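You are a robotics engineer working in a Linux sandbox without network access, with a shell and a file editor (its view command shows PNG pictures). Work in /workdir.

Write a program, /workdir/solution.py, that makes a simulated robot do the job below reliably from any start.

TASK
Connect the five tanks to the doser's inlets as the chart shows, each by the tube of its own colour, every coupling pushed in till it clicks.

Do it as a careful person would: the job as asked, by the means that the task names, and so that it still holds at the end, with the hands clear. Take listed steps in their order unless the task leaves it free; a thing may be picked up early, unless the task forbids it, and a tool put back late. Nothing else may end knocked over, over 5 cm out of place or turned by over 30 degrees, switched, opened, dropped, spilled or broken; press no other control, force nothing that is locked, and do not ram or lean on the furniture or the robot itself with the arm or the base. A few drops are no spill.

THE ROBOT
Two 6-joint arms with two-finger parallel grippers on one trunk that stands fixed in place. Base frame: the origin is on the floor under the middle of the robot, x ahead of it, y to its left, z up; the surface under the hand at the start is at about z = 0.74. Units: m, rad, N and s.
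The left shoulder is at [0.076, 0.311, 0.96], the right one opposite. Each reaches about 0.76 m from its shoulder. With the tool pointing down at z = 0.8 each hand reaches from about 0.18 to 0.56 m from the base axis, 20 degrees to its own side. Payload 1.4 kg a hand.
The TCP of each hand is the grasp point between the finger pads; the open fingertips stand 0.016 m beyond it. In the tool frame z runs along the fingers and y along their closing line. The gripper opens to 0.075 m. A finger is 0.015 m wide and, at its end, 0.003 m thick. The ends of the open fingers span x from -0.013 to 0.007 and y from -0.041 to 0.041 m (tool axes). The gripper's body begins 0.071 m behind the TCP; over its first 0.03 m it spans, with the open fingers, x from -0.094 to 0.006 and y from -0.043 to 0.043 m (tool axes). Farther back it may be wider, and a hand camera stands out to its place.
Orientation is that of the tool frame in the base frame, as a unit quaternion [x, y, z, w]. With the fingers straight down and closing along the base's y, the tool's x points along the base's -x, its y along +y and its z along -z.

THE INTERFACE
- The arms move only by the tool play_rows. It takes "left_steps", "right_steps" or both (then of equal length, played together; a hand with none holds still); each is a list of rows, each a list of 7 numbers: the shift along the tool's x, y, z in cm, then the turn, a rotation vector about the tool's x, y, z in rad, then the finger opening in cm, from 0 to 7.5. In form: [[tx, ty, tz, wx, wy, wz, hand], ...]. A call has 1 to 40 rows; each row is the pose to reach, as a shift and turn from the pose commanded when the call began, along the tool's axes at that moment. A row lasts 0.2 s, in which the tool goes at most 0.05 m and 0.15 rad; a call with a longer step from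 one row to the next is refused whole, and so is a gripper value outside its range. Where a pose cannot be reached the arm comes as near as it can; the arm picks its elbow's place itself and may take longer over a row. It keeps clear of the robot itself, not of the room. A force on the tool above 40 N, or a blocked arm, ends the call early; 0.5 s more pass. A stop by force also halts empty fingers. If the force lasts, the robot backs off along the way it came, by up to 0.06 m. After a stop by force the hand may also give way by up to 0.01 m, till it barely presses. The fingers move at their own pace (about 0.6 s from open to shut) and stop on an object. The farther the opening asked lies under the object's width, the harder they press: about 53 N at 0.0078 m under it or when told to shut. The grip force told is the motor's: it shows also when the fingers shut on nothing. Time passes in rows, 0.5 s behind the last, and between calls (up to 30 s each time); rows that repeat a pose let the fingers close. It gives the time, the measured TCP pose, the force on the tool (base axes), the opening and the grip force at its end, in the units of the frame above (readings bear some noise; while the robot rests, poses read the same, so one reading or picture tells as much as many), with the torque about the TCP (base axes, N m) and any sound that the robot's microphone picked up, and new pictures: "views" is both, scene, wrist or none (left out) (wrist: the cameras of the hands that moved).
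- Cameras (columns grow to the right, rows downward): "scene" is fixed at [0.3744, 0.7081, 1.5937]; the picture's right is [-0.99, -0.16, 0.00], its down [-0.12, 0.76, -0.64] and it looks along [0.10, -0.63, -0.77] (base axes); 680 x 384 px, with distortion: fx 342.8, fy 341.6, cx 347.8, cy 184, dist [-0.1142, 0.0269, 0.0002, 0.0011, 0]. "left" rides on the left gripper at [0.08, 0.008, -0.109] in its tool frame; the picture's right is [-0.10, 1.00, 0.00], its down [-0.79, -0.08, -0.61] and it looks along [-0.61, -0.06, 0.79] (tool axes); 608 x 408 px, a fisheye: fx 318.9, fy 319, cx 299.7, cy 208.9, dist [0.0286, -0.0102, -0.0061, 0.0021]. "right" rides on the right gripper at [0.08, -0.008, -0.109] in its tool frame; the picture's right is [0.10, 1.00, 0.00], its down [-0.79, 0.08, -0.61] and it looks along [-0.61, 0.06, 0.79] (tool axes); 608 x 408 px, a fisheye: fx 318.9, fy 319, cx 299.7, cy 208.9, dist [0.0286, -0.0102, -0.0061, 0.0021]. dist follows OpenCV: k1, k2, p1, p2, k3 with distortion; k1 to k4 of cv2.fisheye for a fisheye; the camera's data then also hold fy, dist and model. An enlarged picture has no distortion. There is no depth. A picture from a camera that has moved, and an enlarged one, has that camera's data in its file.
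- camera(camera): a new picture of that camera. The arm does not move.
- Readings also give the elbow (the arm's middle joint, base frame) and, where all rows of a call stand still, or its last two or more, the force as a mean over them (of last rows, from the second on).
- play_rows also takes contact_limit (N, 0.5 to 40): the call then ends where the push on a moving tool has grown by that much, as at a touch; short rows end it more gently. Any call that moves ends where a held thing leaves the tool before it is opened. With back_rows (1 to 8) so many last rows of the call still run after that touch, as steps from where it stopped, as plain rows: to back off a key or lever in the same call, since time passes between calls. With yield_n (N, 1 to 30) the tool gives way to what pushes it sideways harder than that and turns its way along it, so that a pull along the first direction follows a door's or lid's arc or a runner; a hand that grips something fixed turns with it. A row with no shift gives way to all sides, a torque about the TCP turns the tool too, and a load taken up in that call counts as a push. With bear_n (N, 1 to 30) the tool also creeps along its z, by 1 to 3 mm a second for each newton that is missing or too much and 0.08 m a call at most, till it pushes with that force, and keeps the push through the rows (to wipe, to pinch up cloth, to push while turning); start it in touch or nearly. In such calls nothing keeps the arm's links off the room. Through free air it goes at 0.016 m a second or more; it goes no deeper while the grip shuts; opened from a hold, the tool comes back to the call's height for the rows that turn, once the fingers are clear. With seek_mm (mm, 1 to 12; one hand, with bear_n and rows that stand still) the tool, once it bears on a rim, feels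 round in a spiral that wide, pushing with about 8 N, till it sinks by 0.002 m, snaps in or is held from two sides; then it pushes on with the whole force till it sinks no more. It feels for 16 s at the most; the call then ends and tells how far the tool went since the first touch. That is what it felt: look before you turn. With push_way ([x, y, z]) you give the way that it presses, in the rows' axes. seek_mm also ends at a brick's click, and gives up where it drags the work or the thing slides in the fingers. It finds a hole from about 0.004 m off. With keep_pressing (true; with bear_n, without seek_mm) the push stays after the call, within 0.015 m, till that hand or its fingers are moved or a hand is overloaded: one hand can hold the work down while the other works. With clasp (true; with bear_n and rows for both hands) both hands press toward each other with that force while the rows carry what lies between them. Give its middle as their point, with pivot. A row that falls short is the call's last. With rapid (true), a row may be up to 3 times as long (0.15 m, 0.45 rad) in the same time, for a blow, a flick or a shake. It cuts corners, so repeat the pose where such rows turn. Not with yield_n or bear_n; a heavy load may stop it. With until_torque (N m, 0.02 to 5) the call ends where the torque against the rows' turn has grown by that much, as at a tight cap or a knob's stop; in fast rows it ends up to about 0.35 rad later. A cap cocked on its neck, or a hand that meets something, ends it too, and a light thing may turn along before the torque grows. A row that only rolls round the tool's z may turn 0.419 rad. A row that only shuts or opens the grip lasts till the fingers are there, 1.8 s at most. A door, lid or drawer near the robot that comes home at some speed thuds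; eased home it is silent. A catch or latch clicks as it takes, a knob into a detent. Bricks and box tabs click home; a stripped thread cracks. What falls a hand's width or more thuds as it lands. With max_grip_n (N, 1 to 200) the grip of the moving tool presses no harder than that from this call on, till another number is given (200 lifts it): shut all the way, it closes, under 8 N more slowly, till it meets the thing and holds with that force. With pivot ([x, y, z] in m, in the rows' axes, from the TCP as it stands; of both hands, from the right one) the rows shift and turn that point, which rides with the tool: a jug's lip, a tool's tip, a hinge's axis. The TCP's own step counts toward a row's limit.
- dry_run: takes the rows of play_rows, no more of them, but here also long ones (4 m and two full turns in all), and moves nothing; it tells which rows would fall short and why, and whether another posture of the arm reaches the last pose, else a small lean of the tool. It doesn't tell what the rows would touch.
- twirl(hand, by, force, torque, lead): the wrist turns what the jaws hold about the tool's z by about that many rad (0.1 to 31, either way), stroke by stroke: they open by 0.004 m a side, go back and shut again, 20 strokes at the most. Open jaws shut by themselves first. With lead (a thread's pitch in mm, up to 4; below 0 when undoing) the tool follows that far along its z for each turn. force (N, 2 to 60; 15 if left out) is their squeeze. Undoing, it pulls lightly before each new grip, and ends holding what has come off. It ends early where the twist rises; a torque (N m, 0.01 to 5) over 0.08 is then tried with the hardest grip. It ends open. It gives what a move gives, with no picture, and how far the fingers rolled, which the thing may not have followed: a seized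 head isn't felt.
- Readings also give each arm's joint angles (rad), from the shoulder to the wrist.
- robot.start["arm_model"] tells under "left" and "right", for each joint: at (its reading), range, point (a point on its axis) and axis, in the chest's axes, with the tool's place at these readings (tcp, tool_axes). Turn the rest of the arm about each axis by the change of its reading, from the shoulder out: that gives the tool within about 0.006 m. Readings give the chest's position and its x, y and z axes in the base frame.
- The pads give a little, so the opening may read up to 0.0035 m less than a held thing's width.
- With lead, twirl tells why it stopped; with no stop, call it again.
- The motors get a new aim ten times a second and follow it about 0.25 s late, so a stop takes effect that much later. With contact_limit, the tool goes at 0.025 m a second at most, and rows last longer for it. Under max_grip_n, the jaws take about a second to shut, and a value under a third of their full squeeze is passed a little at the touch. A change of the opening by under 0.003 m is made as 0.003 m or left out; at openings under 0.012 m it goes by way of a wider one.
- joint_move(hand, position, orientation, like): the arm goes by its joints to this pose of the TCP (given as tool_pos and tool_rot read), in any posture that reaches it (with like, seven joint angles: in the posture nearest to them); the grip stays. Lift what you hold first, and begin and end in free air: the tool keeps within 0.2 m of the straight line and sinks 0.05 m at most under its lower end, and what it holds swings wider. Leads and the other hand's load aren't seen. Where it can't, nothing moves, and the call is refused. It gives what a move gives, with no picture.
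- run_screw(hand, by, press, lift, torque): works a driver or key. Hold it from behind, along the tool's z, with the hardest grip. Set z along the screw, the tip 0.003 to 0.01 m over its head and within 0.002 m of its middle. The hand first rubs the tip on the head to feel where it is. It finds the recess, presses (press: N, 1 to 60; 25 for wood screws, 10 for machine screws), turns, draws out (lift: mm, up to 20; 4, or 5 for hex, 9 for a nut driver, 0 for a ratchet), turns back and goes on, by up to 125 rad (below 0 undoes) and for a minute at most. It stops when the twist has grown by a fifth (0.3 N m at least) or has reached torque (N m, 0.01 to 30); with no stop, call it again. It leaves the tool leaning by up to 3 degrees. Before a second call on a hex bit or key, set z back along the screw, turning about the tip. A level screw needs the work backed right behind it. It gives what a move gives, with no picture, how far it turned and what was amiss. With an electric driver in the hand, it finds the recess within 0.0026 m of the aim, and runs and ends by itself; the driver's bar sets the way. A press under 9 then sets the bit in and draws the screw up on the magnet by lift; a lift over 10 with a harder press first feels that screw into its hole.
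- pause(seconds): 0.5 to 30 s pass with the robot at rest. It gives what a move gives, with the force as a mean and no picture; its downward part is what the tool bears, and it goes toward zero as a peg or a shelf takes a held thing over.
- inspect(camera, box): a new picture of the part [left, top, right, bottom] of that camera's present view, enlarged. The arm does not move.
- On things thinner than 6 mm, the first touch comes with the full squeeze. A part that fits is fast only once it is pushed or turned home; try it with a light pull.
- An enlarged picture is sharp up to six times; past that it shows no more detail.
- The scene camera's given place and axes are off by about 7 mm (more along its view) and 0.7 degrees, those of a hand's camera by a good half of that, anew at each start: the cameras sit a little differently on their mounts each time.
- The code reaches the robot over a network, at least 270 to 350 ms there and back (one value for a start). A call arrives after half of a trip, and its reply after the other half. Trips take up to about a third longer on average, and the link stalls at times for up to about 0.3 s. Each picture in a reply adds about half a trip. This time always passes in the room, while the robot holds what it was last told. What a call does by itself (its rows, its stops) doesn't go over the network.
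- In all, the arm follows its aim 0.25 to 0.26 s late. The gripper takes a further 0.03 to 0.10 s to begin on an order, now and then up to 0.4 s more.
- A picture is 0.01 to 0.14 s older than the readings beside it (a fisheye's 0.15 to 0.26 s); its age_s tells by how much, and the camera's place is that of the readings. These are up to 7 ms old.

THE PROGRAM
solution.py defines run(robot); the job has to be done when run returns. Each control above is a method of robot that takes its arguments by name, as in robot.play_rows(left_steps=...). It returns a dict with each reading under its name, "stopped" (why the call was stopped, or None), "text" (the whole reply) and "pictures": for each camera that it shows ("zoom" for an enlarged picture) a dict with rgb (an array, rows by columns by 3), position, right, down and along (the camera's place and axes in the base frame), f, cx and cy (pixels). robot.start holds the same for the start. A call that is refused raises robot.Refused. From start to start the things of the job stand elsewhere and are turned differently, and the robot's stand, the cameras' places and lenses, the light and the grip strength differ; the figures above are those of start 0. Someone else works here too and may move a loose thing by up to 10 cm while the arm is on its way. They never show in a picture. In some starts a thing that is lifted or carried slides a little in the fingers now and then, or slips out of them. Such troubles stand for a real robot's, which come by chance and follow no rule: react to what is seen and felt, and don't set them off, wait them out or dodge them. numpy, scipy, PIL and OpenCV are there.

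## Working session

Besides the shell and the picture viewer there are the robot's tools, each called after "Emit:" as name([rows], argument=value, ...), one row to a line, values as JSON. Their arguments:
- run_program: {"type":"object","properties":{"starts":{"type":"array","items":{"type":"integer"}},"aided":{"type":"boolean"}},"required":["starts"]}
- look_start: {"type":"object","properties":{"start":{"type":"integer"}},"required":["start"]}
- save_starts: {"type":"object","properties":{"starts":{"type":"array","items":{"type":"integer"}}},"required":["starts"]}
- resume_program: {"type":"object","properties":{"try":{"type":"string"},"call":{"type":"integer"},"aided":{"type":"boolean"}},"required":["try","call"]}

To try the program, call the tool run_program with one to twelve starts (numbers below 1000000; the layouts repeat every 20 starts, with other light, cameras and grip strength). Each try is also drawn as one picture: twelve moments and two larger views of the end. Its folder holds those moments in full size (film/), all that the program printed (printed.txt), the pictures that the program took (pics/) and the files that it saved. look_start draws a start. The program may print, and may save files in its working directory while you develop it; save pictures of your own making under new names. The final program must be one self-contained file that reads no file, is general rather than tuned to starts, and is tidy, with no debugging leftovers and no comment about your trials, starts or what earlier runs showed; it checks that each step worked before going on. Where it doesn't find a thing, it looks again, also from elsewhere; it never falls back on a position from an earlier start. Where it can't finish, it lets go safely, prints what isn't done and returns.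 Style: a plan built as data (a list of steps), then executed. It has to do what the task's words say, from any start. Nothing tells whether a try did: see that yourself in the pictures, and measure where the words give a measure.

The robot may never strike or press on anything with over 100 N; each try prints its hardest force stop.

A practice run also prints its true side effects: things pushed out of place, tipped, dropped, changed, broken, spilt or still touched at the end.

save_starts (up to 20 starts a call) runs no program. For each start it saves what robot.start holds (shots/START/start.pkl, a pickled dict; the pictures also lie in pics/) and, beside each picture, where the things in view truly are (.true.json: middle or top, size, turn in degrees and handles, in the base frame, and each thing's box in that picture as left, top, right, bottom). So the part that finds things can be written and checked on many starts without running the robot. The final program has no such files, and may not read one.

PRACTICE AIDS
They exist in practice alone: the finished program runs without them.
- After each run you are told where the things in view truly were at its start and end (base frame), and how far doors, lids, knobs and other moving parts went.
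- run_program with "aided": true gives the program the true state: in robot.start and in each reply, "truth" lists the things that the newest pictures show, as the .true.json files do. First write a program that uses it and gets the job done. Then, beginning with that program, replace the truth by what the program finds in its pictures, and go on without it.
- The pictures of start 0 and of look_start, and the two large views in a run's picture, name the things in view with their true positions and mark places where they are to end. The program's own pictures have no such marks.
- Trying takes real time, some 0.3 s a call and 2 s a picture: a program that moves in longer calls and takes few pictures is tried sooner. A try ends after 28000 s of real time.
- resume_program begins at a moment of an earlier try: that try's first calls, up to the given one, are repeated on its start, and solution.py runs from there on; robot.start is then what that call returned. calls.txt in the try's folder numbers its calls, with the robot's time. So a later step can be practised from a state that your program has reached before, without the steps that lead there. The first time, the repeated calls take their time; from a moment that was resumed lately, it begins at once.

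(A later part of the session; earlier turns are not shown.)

View /workdir/tmp/a.jpg

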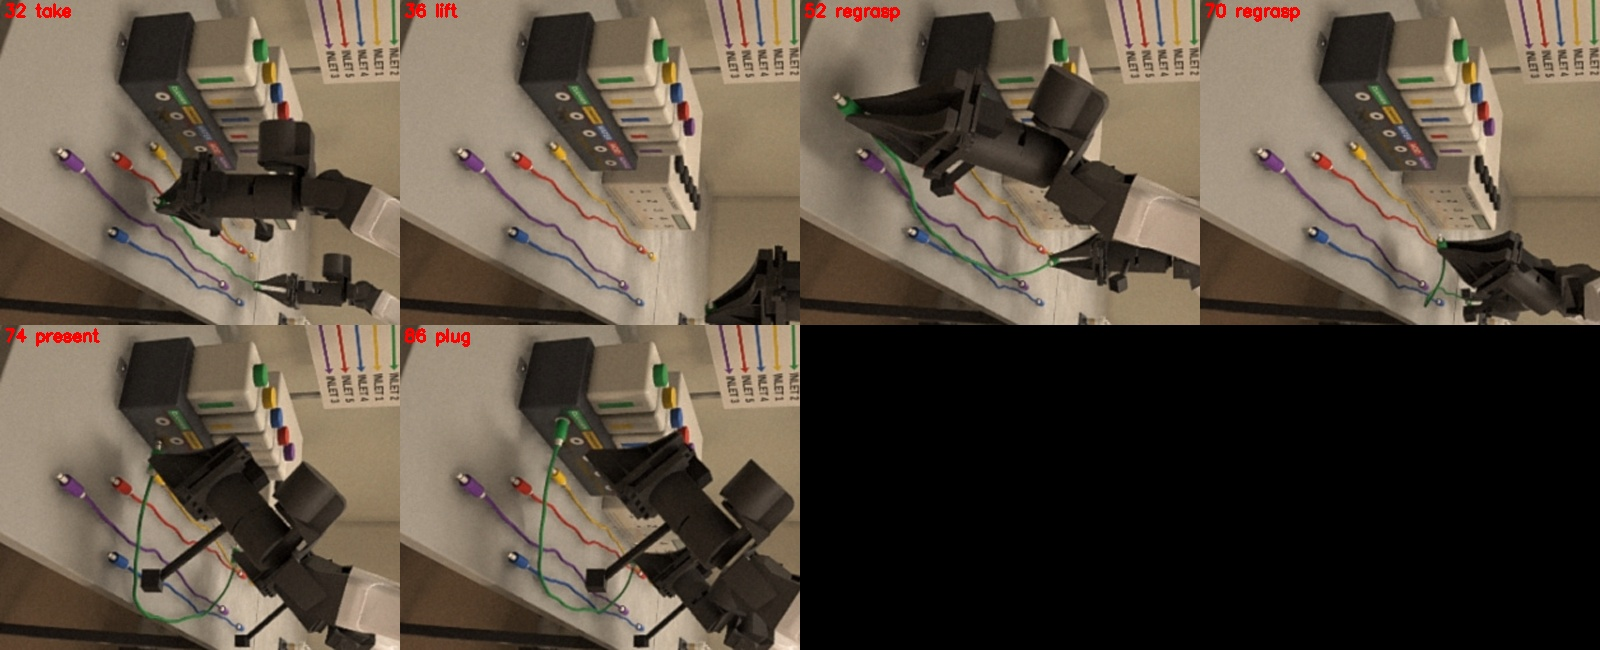

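```bash
cd /workdir && wc -l src/*.py dev/*.py && cat src/a_base.py src/b_calib.py
```

```text
  264 src/a_base.py
  162 src/b_calib.py
   93 src/c_rig.py
   81 src/d_bench.py
   95 src/e_map.py
  143 src/f_sight.py
   99 src/g_grasp.py
  196 src/h_job.py
   20 dev/e1.py
   14 dev/e10.py
   14 dev/e11.py
   14 dev/e12.py
   29 dev/e13.py
   14 dev/e14.py
   21 dev/e2.py
   28 dev/e3.py
   17 dev/e4.py
   21 dev/e5.py
   12 dev/e6.py
   34 dev/e7.py
   17 dev/e8.py
   37 dev/e9.py
   48 dev/geo.py
   35 dev/lib.py
  104 dev/lib2.py
   10 dev/mont.py
   46 dev/off.py
   51 dev/sil.py
   72 dev/wrap.py
 1791 total
"""Connects five tanks to a doser's inlets as the chart shows.

The arms are soft and their readings are off by degrees, so each one is first
calibrated on the two rows of sockets, and every grasp and every push is then
aimed with the hand's own camera. A tube is always carried by both of its ends,
because a free end springs over the edge of the table.
"""
import itertools
from dataclasses import dataclass, replace

import cv2
import numpy as np
from scipy.ndimage import distance_transform_edt, gaussian_filter1d, map_coordinates
from scipy.optimize import least_squares, linear_sum_assignment
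from scipy.sparse import coo_matrix
from scipy.sparse.csgraph import dijkstra
from scipy.spatial.transform import Rotation

# The equipment (m).
TABLE = 0.74
SOCKET_HEIGHT = 0.05
PITCH = {"rack": 0.052, "doser": 0.050}
SLEEVE_RADIUS, SLEEVE_HALF, BEVEL, STEM, CONE = 0.0075, 0.014, 0.0008, 0.014, 0.008
# The stem, the cone and the tube as balls on a sleeve's axis: place and radius.
BEYOND_SLEEVE = [(0.015, 0.0035), (0.018, 0.0035), (0.022, 0.0035), (0.026, 0.0035), (-0.015, 0.005),
                 (-0.018, 0.0048), (-0.022, 0.0042), (-0.026, 0.004), (-0.031, 0.004)]
TUBE_RADIUS, TUBE_LENGTH = 0.0025, 0.585
# Boxes round the rack and the doser: from and to what depth behind the face, half width, top.
BODIES = {"rack": [(0.0, 0.09, 0.14, 0.82), (0.012, 0.09, 0.128, 0.91), (0.035, 0.062, 0.12, 0.925)],
          "doser": [(0.0, 0.16, 0.135, 0.862), (0.02, 0.16, 0.12, 0.877)]}
# Colour: hue, its tolerance (degrees) and the least saturation.
COLOURS = {"red": (3, 16, 0.42), "yellow": (46, 14, 0.42), "green": (135, 38, 0.30),
           "blue": (216, 24, 0.30), "purple": (283, 34, 0.26)}

# The arms, joint by joint from the shoulder out.
JOINTS = [0, 1, 3, 4, 5, 6]
STIFFNESS = np.array([80.0, 80.0, 80.0, 10.0, 10.0, 10.0])
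FRICTION = np.array([0.005, 0.015, 0.014, 0.014, 0.010, 0.006])
ELBOW_UP = np.array([0.0, 0.5, 1.8, 0.7, 1.57, 0.0])
# Spread of an arm's errors: joints, base shift and tilt, camera shift and turn.
ERROR_SPREAD = np.array([0.04] * 6 + [0.008, 0.004, 0.004] + [0.005] * 2 + [0.005] * 3 + [0.007] * 3)
FINGER_END = np.array([0.003, 0.0015, 0.0145])
# The tilt at which the gripper clears the tanks while it plugs, and a sleeve's place in the tool frame then.
PLUG_TILT = np.radians(47)
HELD = np.array([-0.001, 0.0, 0.014])
FINGERTIP = 0.016
HOVER = 0.05
# A stem first touches the face this far under its hole, where the camera sees over the sleeve.
DIP = 0.012
# Where it then tries the hole, to the left and up; the forces (N) of a touch, and of the pushes that click it home.
SEARCH = 0.001 * np.array([(0, 0)] * 3 + [(0, 2.5), (0, -2.5), (2.5, 0), (-2.5, 0), (0, 5), (0, -5)])
TOUCH, THRUSTS = (2, 4, 6, 8, 8, 8), (25, 29, 33)
# Ends are put down no farther right than this y, and no farther left than this from the middle of the bench.
SIDE_LIMITS = -0.50, 0.44
ROW_OF = {"left": "rack", "right": "doser"}

# Where the hands look for the sockets from: x, y between them, z and tilt (degrees).
SEARCH_VIEWS = [(0.32, 0.10, 0.94, 45), (0.32, 0.20, 0.92, 47), (0.32, 0.0, 0.92, 47), (0.30, 0.10, 0.88, 55),
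                (0.32, -0.10, 0.94, 45), (0.32, 0.30, 0.94, 45)]
# For each hand: how far before the face, y from the middle of its own row, z, yaw and tilt (degrees).
CALIBRATION_VIEWS = [((0.11, 0.0, 0.87, 0, 50), (0.11, 0.0, 0.87, 0, 50)),
                     ((0.15, 0.20, 0.92, -25, 47), (0.13, 0.22, 0.91, 15, 47)),
                     ((0.14, 0.04, 0.98, 0, 20), (0.14, 0.02, 0.98, 0, 20)),
                     ((0.13, -0.24, 0.91, -15, 47), (0.15, -0.20, 0.92, 25, 47)),
                     ((0.18, -0.12, 0.95, -5, 32), (0.18, -0.10, 0.95, 10, 32))]

X, Y, Z = np.eye(3)
DEG = np.pi / 180
DOWN = np.diag([-1.0, 1.0, -1.0])


class Trouble(Exception):
    """A step did not work."""


# ---------------------------------------------------------------- geometry

def unit(v):
    return v / (np.linalg.norm(v, axis=-1, keepdims=True) + 1e-12)


def rot(vector):
    return cv2.Rodrigues(np.asarray(vector, float))[0]


def rotvec(matrix):
    return Rotation.from_matrix(matrix).as_rotvec()


def heading(yaw):
    return np.array([np.cos(yaw), np.sin(yaw), 0.0])


def pose_of(point, yaw=0.0, tilt=0.0, lean=0.0):
    """A pose is a place and three angles: the fingers point down, tip forward
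    by the tilt and sideways by the lean, and forward is the yaw's heading."""
    return np.array([*point, yaw, tilt, lean], float)


def axes_of(pose):
    return rot(Z * pose[3]) @ rot(X * pose[5]) @ rot(-Y * pose[4]) @ DOWN


def angles_of(axes):
    yaw, lean, back = Rotation.from_matrix(axes @ DOWN).as_euler("ZXY")
    return yaw, -back, lean


def placing(local, point, yaw, tilt=0.0, lean=0.0):
    """The pose that brings a point of the tool frame to a point of the room."""
    pose = pose_of(point, yaw, tilt, lean)
    pose[:3] -= axes_of(pose) @ local
    return pose


class Arm:
    """Kinematics, calibration and state of one arm."""

    def __init__(self, name, start):
        model, chest = start["arm_model"][name], np.array(start["chest position"])
        self.name = name
        self.side = 1 if name == "left" else -1
        self.axis = unit(np.array(model["axis"])[JOINTS])
        self.point = np.array(model["point"])[JOINTS] + chest
        self.at = np.array(model["at"])[JOINTS]
        self.range = np.array(model["range"])[JOINTS]
        self.tcp = np.array(model["tcp"]) + chest
        self.tool = Rotation.from_matrix(np.array(model["tool_axes"]).T).as_matrix()
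        self.error = np.zeros(len(ERROR_SPREAD))
        self.read(start)
        self.command = self.q.copy()
        self.opening = self.width
        self.held = None
        self.balance = np.ones(3, np.float32)
        self.hidden = None
        picture = start["pictures"][name]
        place, axes = self.chain(self.q)[:2]
        camera = np.array([picture["right"], picture["down"], picture["along"]]).T
        self.mount = axes.T @ (picture["position"] - place), Rotation.from_matrix(axes.T @ camera).as_matrix()
        self.lens = picture

    def read(self, reply):
        self.q = np.array(reply[self.name + "_joint angles"])[JOINTS]
        self.width = reply[self.name + "_width"]
        self.force = np.array(reply[self.name + "_contact_force"])

    def chain(self, q):
        """The tool's place and axes and the joints' axes and points, as the robot reckons them."""
        turn, shift, axes, points = np.eye(3), np.zeros(3), [], []
        for axis, point, angle in zip(self.axis, self.point, q - self.at):
            axes.append(turn @ axis)
            points.append(turn @ point + shift)
            step = rot(axis * angle)
            shift = shift + turn @ (point - step @ point)
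            turn = turn @ step
        return turn @ self.tcp + shift, turn @ self.tool, np.array(axes), np.array(points)

    def frame(self, q):
        """The same as they truly are."""
        place, tool, axes, points = self.chain(q + self.error[:6])
        tilt, foot = rot([*self.error[9:11], 0.0]), self.point[0]
        origin = foot + self.error[6:9]
        return tilt @ (place - foot) + origin, tilt @ tool, axes @ tilt.T, (points - foot) @ tilt.T + origin

    def pose(self, q=None):
        place, tool = self.frame(self.q if q is None else q)[:2]
        return pose_of(place, *angles_of(tool))

    def locate(self, local):
        place, tool = self.frame(self.q)[:2]
        return place + tool @ local

    def jacobian(self, q, point):
        axes, points = self.frame(q)[2:]
        return np.c_[np.cross(axes, point - points), axes].T

    def solve(self, pose, seed=None):
        """The joint readings at a pose, or None if it is out of reach."""
        goal = axes_of(pose)
        if seed is None:
            bearing = np.arctan2(*(pose[:3] - self.point[0])[1::-1])
            seed = ELBOW_UP + self.side * np.array([-bearing, 0, 0, 0, 0, pose[3] - bearing])
        q = np.array(seed)
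        for _ in range(30):
            place, tool, axes, points = self.frame(q)
            miss = np.r_[pose[:3] - place, rotvec(goal @ tool.T)]
            if np.abs(miss).max() < 1e-5:
                return q
            slope = np.c_[np.cross(axes, place - points), axes].T
            q = q + np.clip(np.linalg.solve(slope.T @ slope + 1e-6 * np.eye(6), slope.T @ miss), -0.4, 0.4)
        return None

    def reaches(self, pose, margin=0.04):
        q = self.solve(pose)
        return q is not None and np.all((q > self.range[:, 0] + margin) & (q < self.range[:, 1] - margin)) and q[2] > 0.4

    def nearest(self, pose):
        """The pose, drawn in toward the shoulder till it is within reach."""
        easy = np.r_[pose[0], self.side * 0.3, 0.9, pose[3:]]
        return next((step for step in np.linspace(pose, easy, 25) if self.reaches(step)), easy)


class View:
    """A picture of a hand's camera, placed by the arm's calibration."""

    def __init__(self, arm, picture):
        self.arm, self.q, self.width = arm, arm.q.copy(), arm.width
        self.raw = picture["rgb"]
        self.focal = np.array([picture["f"], picture.get("fy", picture["f"])])
        self.centre = np.array([picture["cx"], picture["cy"]])
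        self.fisheye = np.array(picture["dist"]) if picture.get("model") == "fisheye" else None
        self.place()

    def place(self):
        self.tcp, self.tool = self.arm.frame(self.q)[:2]
        self.eye = self.tcp + self.tool @ (self.arm.mount[0] + self.arm.error[11:14])
        self.axes = self.tool @ rot(self.arm.error[14:17]) @ self.arm.mount[1]

    @property
    def rgb(self):
        return self.raw * self.arm.balance

    def bend(self, angle):
        return 1 + np.polyval([*self.fisheye[::-1], 0], angle ** 2)

    def project(self, points):
        local = (points - self.eye) @ self.axes
        if self.fisheye is None:
            return local[..., :2] / local[..., 2:] * self.focal + self.centre
        off = np.hypot(local[..., 0], local[..., 1]) + 1e-12
        angle = np.minimum(np.arctan2(off, local[..., 2]), 1.4)
        return local[..., :2] * (angle * self.bend(angle) / off)[..., None] * self.focal + self.centre

    def rays(self, pixels):
        flat = (np.asarray(pixels, float) - self.centre) / self.focal
        if self.fisheye is None:
            return unit(np.concatenate([flat, np.ones_like(flat[..., :1])], -1)) @ self.axes.T
        angle = off = np.linalg.norm(flat, axis=-1, keepdims=True) + 1e-12
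        for _ in range(8):
            angle = off / self.bend(angle)
        return np.concatenate([flat * np.sin(angle) / off, np.cos(angle)], -1) @ self.axes.T

    def sample(self, points, image=None, outside=0):
        """The picture's values at a grid of points of the room."""
        pixels = self.project(points).astype(np.float32)
        return cv2.remap(self.rgb if image is None else image, pixels[..., 0], pixels[..., 1],
                         cv2.INTER_LINEAR, borderValue=outside)


def grid(origin, down, across, rows, columns):
    return origin + np.multiply.outer(rows, down)[:, None] + np.multiply.outer(columns, across)[None]


def colour_labels(rgb):
    """For each pixel the number of its tube colour, or -1."""
    hue, saturation, value = cv2.split(cv2.cvtColor(rgb.astype(np.float32) / 255, cv2.COLOR_RGB2HSV))
    labels = np.full(hue.shape, -1)
    for number, (middle, tolerance, least) in enumerate(COLOURS.values()):
        labels[(np.abs((hue - middle + 180) % 360 - 180) < tolerance) & (saturation > least) & (value > 0.16)] = number
    return labels


def disc(diameter):
    return cv2.getStructuringElement(cv2.MORPH_ELLIPSE, (diameter, diameter))


# ------------------------------------------------------------- calibration

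class Row:
    """Five sockets on a level line, counted from the left as the robot faces them."""

    def __init__(self, kind, middle):
        self.kind = kind
        self.values = np.array([*middle, 0.0])

    @property
    def middle(self):
        return self.values[:3]

    @property
    def yaw(self):
        return self.values[3]

    @property
    def inward(self):
        return heading(self.yaw)

    @property
    def leftward(self):
        return heading(self.yaw + np.pi / 2)

    @property
    def sockets(self):
        return self.middle + np.outer(2 - np.arange(5), self.leftward) * PITCH[self.kind]

    def local(self, points):
        """Depth behind the face, distance to the left of the middle, and height."""
        return (points - self.middle * [1, 1, 0]) @ rot(Z * self.yaw)


def dark_spots(view):
    """The middles of small round spots that are darker than all around them."""
    grey = cv2.GaussianBlur(view.rgb.mean(2), (0, 0), 0.6)
    spots = []
    for size in (9, 15, 23):
        depth = 1 - grey / (cv2.morphologyEx(grey, cv2.MORPH_CLOSE, disc(size)) + 1)
        count, labels, stats, _ = cv2.connectedComponentsWithStats((depth > 0.28).astype(np.uint8))
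        for k in range(1, count):
            left, top, wide, high, area = stats[k]
            if not 8 < area < 300:
                continue
            pixels = np.argwhere(labels[top:top + high, left:left + wide] == k) + [top, left]
            spread = np.linalg.eigvalsh(np.cov(pixels.T, bias=True) + np.eye(2) / 12)
            if area > 0.95 * 4 * np.pi * np.sqrt(spread.prod()) and spread[0] > 0.25 * spread[1]:
                spot = np.average(pixels, 0, depth[tuple(pixels.T)] - 0.2)[::-1]
                if all(np.linalg.norm(spot - other) > 3 for other in spots):
                    spots.append(spot)
    return np.array(spots).reshape(-1, 2)


def label_colours(view, sockets):
    """The share of each colour in the label over each socket."""
    shares = []
    for socket in sockets:
        patch = view.sample(grid(socket, Z, Y, np.linspace(0.012, 0.024, 12), np.linspace(-0.016, 0.016, 24)))
        shares.append(np.bincount(colour_labels(patch).ravel() + 1, minlength=6)[1:] / patch[..., 0].size)
    return np.array(shares)


def socket_rows(view, spots):
    """Rows of five evenly spaced holes: their kind, places and pixels."""
    rays, found = view.rays(spots), []
    for first, last in itertools.permutations(range(len(spots)), 2):
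        if rays[first, 1] - rays[last, 1] < 0.2:
            continue
        in_line = np.flatnonzero(np.abs(rays @ unit(np.cross(rays[first], rays[last]))) < 0.004)
        for middle in in_line if len(in_line) >= 5 else ():
            share = np.linalg.lstsq(rays[[first, last]].T, rays[middle], rcond=None)[0]
            if share.min() < 0.1:
                continue
            ends = rays[[first, last]] * share[:, None]
            ends *= 4 * np.mean(list(PITCH.values())) / np.linalg.norm(ends[0] - ends[1])
            places = view.eye + np.linspace(*ends, 5)
            apart = np.linalg.norm(view.project(places)[:, None] - spots, axis=2)
            square = np.abs(ends[0] - ends[1])[[0, 2]].max() < 0.05
            if apart.min(1).max() < 1.0 and square and abs(places[2, 2] - TABLE - SOCKET_HEIGHT) < 0.045:
                kind = "rack" if (label_colours(view, places).max(1) > 0.2).sum() >= 3 else "doser"
                found.append((kind, places, spots[apart.argmin(1)]))
    return found


def learn_hand(arm, views):
    """Sets the camera's white balance and the mask of the open hand; gives the pixels of the finger ends."""
    pixels = views[0].raw[20:140, 150:450].reshape(-1, 3)
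    grey = np.median(pixels[pixels.sum(1) > np.median(pixels.sum(1))], 0)
    arm.balance = (grey.mean() / grey).astype(np.float32)
    brightest = np.max([view.raw.mean(2) / np.percentile(view.raw, 85) for view in views], 0).astype(np.float32)
    view, ends = views[0], []
    arm.hidden = cv2.dilate((brightest < 0.6).astype(np.float32), disc(7))
    for side in (-1, 1):
        guess = view.project(view.tcp + view.tool @ finger_end(side, view.width))
        steps = np.arange(-36, 36, 0.25, dtype=np.float32)
        across, down = np.meshgrid(steps + np.float32(guess[0]), steps + np.float32(guess[1]))
        patch = cv2.remap(brightest, across, down, cv2.INTER_LINEAR)
        dark = patch < (np.percentile(patch, 3) + np.median(patch)) / 2
        _, labels, stats, _ = cv2.connectedComponentsWithStats(dark.astype(np.uint8))
        finger = labels == 1 + stats[1:, 4].argmax()
        end = finger & (down < down[finger].min() + 4)
        ends.append([across[end].mean(), down[end].mean()])
    return np.array(ends)


def finger_end(side, width):
    return (FINGER_END + [0, width / 2, 0]) * [1, side, 1]


def adjust(arms, rows, sightings, fingers):
    """Fits both arms' errors and both rows' places to all sightings; gives the typical miss in pixels."""
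    size = len(ERROR_SPREAD)

    def misses(values):
        for k, arm in enumerate(arms):
            arm.error = values[k * size:(k + 1) * size]
        for row, part in zip(rows.values(), values[2 * size:].reshape(-1, 4)):
            row.values = part
        seen = []
        for view, row, numbers, pixels in sightings:
            view.place()
            seen.append(view.project(row.sockets[numbers]) - pixels)
        for view, pixels in fingers:
            view.place()
            ends = np.array([finger_end(side, view.width) for side in (-1, 1)])
            seen.append(2 * (view.project(view.tcp + ends @ view.tool.T) - pixels))
        seen = np.concatenate(seen).ravel() / 0.6
        expected = [arm.error / ERROR_SPREAD for arm in arms]
        expected += [[(row.middle[2] - TABLE - SOCKET_HEIGHT) / 0.0005, row.yaw / 0.02] for row in rows.values()]
        return np.r_[np.sign(seen) * np.sqrt(2 * (np.hypot(1, seen) - 1)), np.concatenate(expected)]

    first = np.concatenate([arm.error for arm in arms] + [row.values for row in rows.values()])
    fit = least_squares(misses, first, method="lm", x_scale=0.01, ftol=1e-4, max_nfev=1500)
    return 0.6 * np.median(np.abs(misses(fit.x)[:-2 * size - 4]))


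def calibrate(arms, views, found):
    """Calibrates the arms from views with open hands; found lists the whole rows seen in them."""
    rows = {kind: Row(kind, np.median([places[2] for _, k, places, _ in found if k == kind], 0)) for kind in PITCH}
    sightings = [(view, rows[kind], np.arange(5), pixels) for view, kind, places, pixels in found
                 if np.linalg.norm(places[2] - rows[kind].middle) < 0.08]
    fingers = []
    for arm in arms:
        own = [view for view in views if view.arm is arm]
        fingers.append((own[0], learn_hand(arm, own)))
    miss = adjust(arms, rows, sightings, fingers)
    spots = [dark_spots(view) for view in views]
    for within in (6, 3):
        sightings = []
        for (view, seen), row in itertools.product(zip(views, spots), rows.values()):
            view.place()
            apart = np.linalg.norm(view.project(row.sockets)[:, None] - seen, axis=2)
            numbers = np.flatnonzero(apart.min(1, initial=within) < within)
            if len(numbers) >= 2:
                sightings.append((view, row, numbers, seen[apart[numbers].argmin(1)]))
        miss = adjust(arms, rows, sightings, fingers)
    for view in views:
        view.place()
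    return rows, miss
```

```bash
cd /workdir && cat src/c_rig.py src/d_bench.py
```

```text
# ------------------------------------------------------------------ motion

class Rig:
    """The robot's controls, in terms of true poses."""

    def __init__(self, robot):
        self.robot = robot
        self.arms = [Arm(name, robot.start) for name in ("left", "right")]

    def other(self, arm):
        return self.arms[arm is self.arms[0]]

    def call(self, control, **arguments):
        try:
            reply = getattr(self.robot, control)(**arguments)
        except self.robot.Refused as refusal:
            raise Trouble(f"a call was refused: {refusal}")
        if "clock" in reply:
            for arm in self.arms:
                arm.read(reply)
        return reply

    def play(self, paths, **options):
        """Runs each arm through its list of joint commands."""
        for arm, path in paths.items():
            place, tool = arm.chain(arm.command)[:2]
            options[arm.name + "_steps"] = [
                np.r_[100 * (goal - place) @ tool, rotvec(tool.T @ axes), 100 * arm.opening].tolist()
                for goal, axes, _, _ in map(arm.chain, path)]
        reply = self.call("play_rows", **options)
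        for arm, path in paths.items():
            arm.command = arm.q.copy() if reply["stopped"] else path[-1]
        return reply

    def run(self, paths, **options):
        """The same for paths of any length that have to be completed."""
        for first in range(0, max(map(len, paths.values())), 40):
            reply = self.play({arm: path[first:first + 40] for arm, path in paths.items()}, **options)
            if reply["stopped"]:
                raise Trouble(reply["stopped"])
        return reply

    def move(self, goals, pace=0.04):
        """Moves the hands together on straight lines, leading each joint by its friction."""
        starts = {arm: arm.pose(arm.command) for arm in goals}
        changes = [goal - starts[arm] for arm, goal in goals.items()]
        count = 1 + int(max(max(np.linalg.norm(c[:3]) / pace, np.abs(c[3:]).sum() / (3 * pace)) for c in changes))
        paths = {}
        for arm, goal in goals.items():
            q, path = arm.command, [arm.q]
            for pose in np.linspace(starts[arm], goal, count + 1)[1:]:
                q = arm.solve(pose, q)
                if q is None:
                    raise Trouble(f"the {arm.name} hand cannot reach {goal[:3].round(2)}")
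                path.append(q)
            lead = 0.7 * FRICTION * np.clip(np.diff(path, axis=0) / 0.003, -1, 1)
            paths[arm] = list(np.clip(path[1:] + lead, *arm.range.T))
        return self.run(paths)

    def settle(self, goals, tolerance=0.001, tries=4):
        """Works the hands to their poses against the joints' friction."""
        for _ in range(tries):
            paths = {}
            for arm, pose in goals.items():
                goal, off = arm.solve(pose, arm.q), pose - arm.pose()
                if goal is not None and max(np.linalg.norm(off[:3]), 0.07 * np.abs(off[3:]).max()) > tolerance:
                    way = np.sign(goal - arm.q)
                    command = goal + way * np.maximum((arm.command - arm.q) * way, 0.7 * FRICTION)
                    command = np.where(np.abs(goal - arm.q) < 0.0015, arm.command, command)
                    paths[arm] = [np.clip(command, *arm.range.T)] * 2
            if not paths:
                return
            self.run(paths)

    def grip(self, openings):
        for arm, opening in openings.items():
            arm.opening = opening
        return self.run({arm: [arm.command] * 4 for arm in openings})

    def look(self, arms):
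        reply = self.run({arm: [arm.command] for arm in arms}, views="wrist")
        return [View(arm, reply["pictures"][arm.name]) for arm in arms]

    def zoom(self, arm, point, size):
        """An enlarged view, that wide at the point."""
        view = View(arm, arm.lens)
        limit = np.array(view.raw.shape[1::-1])
        half = min(size / 2 / np.linalg.norm(point - view.eye) * view.focal[0], limit[1] / 2 - 1)
        middle = np.clip(view.project(point), half, limit - half)
        box = np.r_[middle - half, middle + half].astype(int).tolist()
        return View(arm, self.call("inspect", camera=arm.name, box=box)["pictures"]["zoom"])


# --------------------------------------------------------------- the bench

class Bench:
    """The rack, the doser and the couplings that are plugged into them."""

    def __init__(self, rows):
        self.rows = rows
        self.face, self.middle, _ = np.mean([row.middle for row in rows.values()], 0)
        self.numbers = {}
        self.plugged = set()

    def socket(self, colour, kind):
        return self.rows[kind].sockets[self.numbers[colour, kind]]

    def boxes(self):
        """Each solid thing as its row and its least and greatest depth, side and height."""
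        for kind, row in self.rows.items():
            for near, far, half, top in BODIES[kind]:
                yield row, np.array([near, -half, TABLE]), np.array([far, half, top])
        for colour, kind in self.plugged:
            row = self.rows[kind]
            socket = row.local(self.socket(colour, kind))
            yield row, socket - [0.055, SLEEVE_RADIUS, SLEEVE_RADIUS], socket + [0, SLEEVE_RADIUS, SLEEVE_RADIUS]

    def clearance(self, points):
        least = 1.0
        for row, low, high in self.boxes():
            out = np.abs(row.local(points) - (low + high) / 2) - (high - low) / 2
            least = min(least, (np.linalg.norm(np.maximum(out, 0), axis=1) + np.minimum(out.max(1), 0)).min())
        return least

    def hides(self, eye, points):
        hidden = np.zeros(points.shape[:-1], bool)
        for row, low, high in itertools.islice(self.boxes(), sum(map(len, BODIES.values()))):
            start, ray = row.local(eye), row.local(points) - row.local(eye) + 1e-9
            cuts = (np.array([low - [0, 0.005, 0], high + 0.005]) - start)[:, None, None] / ray
            hidden |= cuts.min(0).max(-1) < np.minimum(cuts.max(0).min(-1), 1.001)
        return hidden


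def hand_points(arm, pose, opening):
    """Points on the outside of the fingers, the gripper, the camera and the wrist's motor."""
    place, tool, axes, _ = arm.frame(arm.solve(pose))
    sections = np.r_[np.linspace([0.016, -0.013, opening / 2 + 0.003], [-0.071, -0.094, 0.043], 10),
                     np.linspace([-0.085, -0.094, 0.043], [-0.14, -0.094, 0.043], 4)]
    local = [[x, side * half, z] for z, front, half in sections
             for x in np.linspace(front, 0.007, 5) for side in (-1, 0, 1)]
    local += [arm.mount[0] + [0.012, side * 0.015, 0] for side in (-1, 0, 1)]
    wrist = place + tool @ [-0.044, 0, -0.1665]
    outward = axes[4] * np.sign(axes[4] @ (wrist - arm.point[0]))
    motor = wrist + np.outer([0, 0.04, 0.07, 0.10], outward) + 0.03 * tool[:, 2]
    return np.r_[place + np.array(local) @ tool.T, motor]


def survey(rig):
    """Finds the two rows of sockets and calibrates the arms on them."""
    views, found = [], []

    def look_from(poses):
        rig.move({arm: arm.nearest(pose) for arm, pose in zip(rig.arms, poses)})
        for view in rig.look(rig.arms):
            views.append(view)
            found.extend((view, *row) for row in socket_rows(view, dark_spots(view)))

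    rig.grip({arm: 0.075 for arm in rig.arms})
    for x, y, z, tilt in SEARCH_VIEWS:
        look_from([pose_of([x, y + arm.side * 0.175, z], 0, tilt * DEG) for arm in rig.arms])
        if {kind for _, kind, _, _ in found} == set(PITCH):
            break
    else:
        raise Trouble("the rack and the doser were not both found")
    middles = [np.median([places[2] for _, k, places, _ in found if k == kind], 0) for kind in PITCH]
    for spots in CALIBRATION_VIEWS:
        look_from([pose_of([middle[0] - back, middle[1] + y, z], yaw * DEG, tilt * DEG)
                   for middle, (back, y, z, yaw, tilt) in zip(middles, spots)])
    rows, miss = calibrate(rig.arms, views, found)
    if miss > 1.0:
        raise Trouble("the arms could not be calibrated")
    return Bench(rows), views
```

```bash
cd /workdir && cat src/e_map.py src/f_sight.py
```

```text
# --------------------------------------------------------------- the tubes

class Tube:
    """A tube as it lies: its line from the left sleeve to the right one, a point for each millimetre."""

    def __init__(self, colour, line, loose):
        self.colour, self.line, self.loose = colour, line, loose
        self.covered = 0

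    def spot(self, side, reach):
        """The point that far from one sleeve's middle, and the yaw of the way to that end."""
        line, k = self.line[::side], int(reach * 1000)
        way = line[max(k - 12, 0)] - line[max(k + 12, 40)]
        return line[k].copy(), np.arctan2(way[1], way[0])


class TableMap:
    """The table from above, a cell for each millimetre, with the tubes that lie on it."""

    def __init__(self, bench, views):
        self.bench = bench
        self.corner = np.array([bench.face + 0.08, bench.middle + 0.56, TABLE + 0.005])
        points = grid(self.corner, -X, -Y, np.arange(320) / 1000, np.arange(1160) / 1000)
        self.rgb, best = np.zeros(points.shape, np.float32), np.zeros(points.shape[:2])
        for view in views:
            near = (view.sample(points, view.arm.hidden, 1) < 0.5) / np.linalg.norm(points - view.eye, axis=2)
            better = (near > best) & ~bench.hides(view.eye, points)
            self.rgb[better], best[better] = view.sample(points)[better], near[better]
        self.labels = colour_labels(self.rgb)
        self.tubes = {colour: tube for colour in COLOURS if (tube := self.trace(colour))}
        loose = [list(COLOURS).index(colour) for colour, tube in self.tubes.items() if len(tube.loose) == 2]
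        for colour, tube in self.tubes.items():
            own = cv2.dilate((self.labels == list(COLOURS).index(colour)).astype(np.uint8), disc(3))
            under = (np.isin(self.labels, loose) & (own == 0))[tuple(self.cells(tube.line[28:-28]).T)]
            places = np.flatnonzero(under[1:] & under[:-1])
            tube.covered = (np.diff(places, prepend=-99) > 25).sum()

    def cells(self, points):
        cells = np.round((self.corner - points)[..., :2] * 1000).astype(int)
        return np.clip(cells, 0, np.array(self.labels.shape) - 1)

    def sleeves(self, own, count):
        thick, found = cv2.GaussianBlur(own.astype(np.float32), (0, 0), 5), []
        while len(found) < count and thick.max() > 0.55:
            row, column = np.unravel_index(thick.argmax(), thick.shape)
            near = np.argwhere(thick > 0.8 * thick.max())
            found.append(near[np.hypot(*(near - [row, column]).T) < 22].mean(0).round().astype(int))
            cv2.circle(thick, (int(column), int(row)), 35, 0, -1)
        return sorted(found, key=lambda cell: cell[1])

    def trace(self, colour):
        loose = [side for side, kind in ((1, "rack"), (-1, "doser")) if (colour, kind) not in self.bench.plugged]
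        own = self.labels == list(COLOURS).index(colour)
        ends = self.sleeves(own, len(loose))
        if not loose or len(ends) < len(loose):
            return None
        if len(loose) == 1:
            fast = self.cells(self.bench.socket(colour, "doser" if loose == [1] else "rack") - 0.08 * X)
            ends = [ends[0], fast][::loose[0]]
        cost = np.where(self.labels >= 0, 5, 15) * (1 - cv2.GaussianBlur(own.astype(np.float32), (0, 0), 1.2)) + 1
        line = gaussian_filter1d(cheapest_path(cost, *ends).astype(float), 3, axis=0, mode="nearest")
        line[[0, -1]] = ends
        along = np.r_[0, np.linalg.norm(np.diff(line, axis=0), axis=1).cumsum()]
        line = np.transpose([np.interp(np.arange(along[-1]), along, part) for part in line.T])
        if len(line) < 200:
            return None
        return Tube(colour, self.corner - np.c_[line, np.zeros(len(line))] / 1000, loose)

    def foreign(self, colour):
        """Points of all other tubes and their couplings."""
        mask = ((self.labels >= 0) & (self.labels != list(COLOURS).index(colour))).astype(np.uint8)
        mask = cv2.morphologyEx(mask, cv2.MORPH_OPEN, np.ones((2, 2), np.uint8))
        for tube in self.tubes.values():
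            for side in tube.loose if tube.colour != colour else ():
                middle, yaw = tube.spot(side, 0)
                ends = self.cells(middle + np.outer([-SLEEVE_HALF - CONE, SLEEVE_HALF + STEM], heading(yaw)))
                cv2.line(mask, *ends[:, ::-1].tolist(), 1, 7)
        cells = np.argwhere(mask)
        return self.corner - np.c_[cells, np.zeros(len(cells))] / 1000


def cheapest_path(cost, start, end):
    number = np.arange(cost.size).reshape(cost.shape)
    pairs = [(number[:, 1:], number[:, :-1], 1), (number[1:], number[:-1], 1),
             (number[1:, 1:], number[:-1, :-1], 2 ** 0.5), (number[1:, :-1], number[:-1, 1:], 2 ** 0.5)]
    one, other = (np.concatenate([pair[k].ravel() for pair in pairs]) for k in (0, 1))
    length = np.concatenate([np.full(pair[0].size, pair[2]) for pair in pairs])
    graph = coo_matrix((length * (cost.flat[one] + cost.flat[other]), (one, other)), (cost.size, cost.size))
    before = dijkstra(graph.tocsr(), False, number[tuple(end)], True)[1]
    path = [number[tuple(start)]]
    while before[path[-1]] >= 0:
        path.append(before[path[-1]])
    return np.transpose(np.unravel_index(path, cost.shape))


# -------------------------------------------------------------- close looks

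def chroma(rgb, colour):
    """How strongly each pixel shows the colour."""
    red, green, blue = cv2.split(rgb)
    return {"red": red - np.maximum(green, blue) - np.abs(green - blue),
            "yellow": np.minimum(red, 1.3 * green) - blue,
            "green": green - np.maximum(red, blue),
            "blue": np.minimum(blue - red, 2.5 * (green - red) + 8),
            "purple": np.minimum(1.5 * (red - green), blue - green)}[colour]


def outline(eye, middle, axis):
    """Points on a sleeve's visible outline, their outward normals and their places along the axis."""
    across = unit(np.cross(axis, Z))
    angles = np.linspace(0, 2 * np.pi, 48, endpoint=False)
    spokes = np.outer(np.cos(angles), across) + np.outer(np.sin(angles), np.cross(axis, across))
    parts = []
    for end in (-1, 1):
        rim = middle + end * (SLEEVE_HALF - BEVEL) * axis + (SLEEVE_RADIUS - BEVEL) * spokes
        normal = unit(np.cross(np.cross(axis, spokes), rim - eye))
        normal *= np.sign((normal * (spokes + end * axis)).sum(1))[:, None]
        seen = ((spokes * (rim - eye)).sum(1) < 0) != (end * (rim - eye) @ axis < 0)
        parts.append(np.c_[rim + BEVEL * normal, normal, np.full(48, end * (SLEEVE_HALF - BEVEL))][seen])
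    aside = np.cross(axis, np.cross(eye - middle, axis))
    share, places = SLEEVE_RADIUS / np.linalg.norm(aside), np.linspace(-0.012, 0.012, 12)
    for side in (-1, 1) if share < 0.7 else ():
        normal = unit(aside) * share + side * np.cross(axis, unit(aside)) * np.sqrt(1 - share ** 2)
        parts.append(np.c_[middle + np.outer(places, axis) + SLEEVE_RADIUS * normal, np.tile(normal, (12, 1)), places])
    parts = np.concatenate(parts)
    for place, radius in BEYOND_SLEEVE:
        rays, ball = unit(parts[:, :3] - eye), middle + place * axis - eye
        behind = rays @ ball < np.linalg.norm(parts[:, :3] - eye, axis=1) + 0.001
        parts = parts[~behind | (np.linalg.norm(np.cross(rays, ball), axis=1) > radius)]
    return parts[:, :3], parts[:, 3:6], parts[:, 6]


def fit_sleeve(view, colour, middle, axis, expected):
    """Fits a sleeve to the edges of its colour. Gives its middle, its axis and the share of its outline that agrees."""
    plain = cv2.GaussianBlur(chroma(view.rgb, colour), (0, 0), 0.8)
    # Reflections wash the colour out toward the edges, so at first a part of its strength counts as all of it.
    full = np.percentile(view.sample(outline(view.eye, middle, axis)[0][None] * 0.6 + 0.4 * middle, plain), 75)
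    flat = np.tanh(plain / max(0.35 * full, 10)) * 100
    pixel = np.linalg.norm(middle - view.eye) / view.focal[0]
    for reach, image in ((0.004, flat), (0.0025, flat), (0.0015, flat), (0.001, flat), (0.0005, plain)):
        points, normals, places = outline(view.eye, middle, axis)
        steps = np.linspace(-1, 1, 41) * max(reach, 3 * pixel)
        profiles = view.sample(points[:, None] + steps[:, None] * normals[:, None], image)
        fall = -gaussian_filter1d(profiles, 1.5, axis=1, order=1, mode="nearest")
        edge = (fall * np.exp(-0.5 * (steps / steps[-1]) ** 2)).argmax(1)
        strength = fall[np.arange(len(edge)), edge]
        weight = np.clip(strength / max(np.percentile(strength, 75), 0.2), 0, 1) * (edge % 40 > 0)
        rays = unit(points + steps[edge, None] * normals - view.eye)
        normals = unit(normals - rays * (normals * rays).sum(1, keepdims=True))
        noise = max(0.5 * pixel, 0.0001, reach / 8)

        def gaps(values):
            slant = normals @ unit(values[3:])
            extent = places * slant + (SLEEVE_RADIUS - BEVEL) * np.sqrt(1 - slant ** 2) + BEVEL
            return (normals @ (values[:3] - view.eye) + extent) / noise

        def misses(values):
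            robust = 0.5 * weight * np.sign(gaps(values)) * 1.5 * np.sqrt(np.log1p((gaps(values) / 1.5) ** 2))
            return np.r_[robust, expected(values[:3], unit(values[3:])), 100 * (values[3:] @ values[3:] - 1)]

        values = least_squares(misses, np.r_[middle, axis], method="lm", x_scale=[0.001] * 3 + [0.05] * 3).x
        middle, axis = values[:3], unit(values[3:])
    return middle, axis, np.mean((np.abs(gaps(values)) < 2.5) & (weight > 0.25))


def patch_of(view, colour, point, yaw, size):
    """The colour's mask on a level patch round the point, and the patch's points."""
    steps = np.arange(-size / 2, size / 2, 0.0005)
    points = grid(point, heading(yaw), heading(yaw + np.pi / 2), steps, steps)
    return colour_labels(view.sample(points)) == list(COLOURS).index(colour), points


def sight_sleeve(view, colour, point, yaw, size):
    """The middle and the yaw of a sleeve that lies near the point."""
    mask, points = patch_of(view, colour, point, yaw, size)
    thick = cv2.GaussianBlur(mask.astype(np.float32), (0, 0), 12, borderType=cv2.BORDER_CONSTANT)
    if thick.max() < 0.5:
        raise Trouble(f"the {colour} coupling is not where it was")
    guess = points[thick > 0.85 * thick.max()].mean(0)

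    def expected(middle, axis):
        return np.r_[(middle - guess) / [0.01, 0.01, 0.003], (axis - heading(yaw)) / [0.3, 0.3, 0.04]]

    middle, axis, agrees = max((fit_sleeve(view, colour, guess, heading(yaw + turn), expected)
                                for turn in (0, -0.25, 0.25)), key=lambda fit: fit[2])
    if agrees < 0.4:
        raise Trouble(f"the {colour} coupling is not clearly seen")
    return middle, np.arctan2(axis[1], axis[0])


def sight_tube(view, colour, point, yaw, size):
    """The point of a tube's line that is next to the given one, and the yaw there."""
    mask, points = patch_of(view, colour, point, yaw, size)
    along, aside = ((points[mask] - point) @ rot(Z * yaw))[:, :2].T
    near = (np.abs(along) < 0.016) & (np.abs(aside) < 0.025)
    for band in (0.01, 0.005, 0.004):
        if near.sum() < 200:
            raise Trouble(f"the {colour} tube is not where it was")
        slope, offset = np.polyfit(along[near], aside[near], 1)
        near = (np.abs(along) < 0.016) & (np.abs(aside - slope * along - offset) < band)
    return point + offset * heading(yaw + np.pi / 2), yaw + np.arctan(slope)


def sight_held(view, colour):
    """The middle and the axis, in the tool frame, of the sleeve that the fingers hold ready for plugging."""
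    aim, _, up = axes_of(pose_of(HELD, 0, PLUG_TILT))
    steps = np.arange(-0.016, 0.016, 0.0004)
    rear = HELD - 0.4 * SLEEVE_HALF * aim
    points = grid(rear, up, Y, steps, steps)
    mask = colour_labels(view.sample(view.tcp + points @ view.tool.T)) == list(COLOURS).index(colour)
    if mask.sum() < 400:
        raise Trouble(f"the {colour} coupling is not in the hand")
    wide = mask.sum(1) > 0.7 * mask.sum(1).max()
    guess = HELD + up * (steps[wide].max() - 0.0055)

    def expected(middle, axis):
        off, slant = (middle - view.tcp) @ view.tool - guess, axis @ view.tool
        return np.array([off @ aim / 0.003, off[1] / 0.004, off @ up / 0.004, slant[1] / 0.02, slant @ up / 0.08])

    middle, axis, agrees = fit_sleeve(view, colour, view.tcp + view.tool @ guess, view.tool @ aim, expected)
    if agrees < 0.4:
        raise Trouble(f"the {colour} coupling is not clearly seen in the hand")
    return (middle - view.tcp) @ view.tool, axis @ view.tool


def sight_hole(view, row, socket):
    """The middle of the socket's hole, on the face."""
    steps = np.arange(-0.016, 0.016, 0.0002)
    points = grid(socket, Z, row.leftward, steps, steps)
    grey = cv2.GaussianBlur(view.sample(points).mean(2), (0, 0), 1.5)
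    radii = np.hypot(*np.meshgrid(*[np.arange(-28, 29) * 0.0002] * 2))
    match = cv2.matchTemplate(grey, np.clip((radii - 0.003) / 0.0008, 0, 1).astype(np.float32), cv2.TM_CCOEFF_NORMED)
    best = np.unravel_index(match.argmax(), match.shape)
    if match[best] < 0.6:
        raise Trouble(f"the hole in the {row.kind} is not seen")
    return points[best[0] + 28, best[1] + 28]
```

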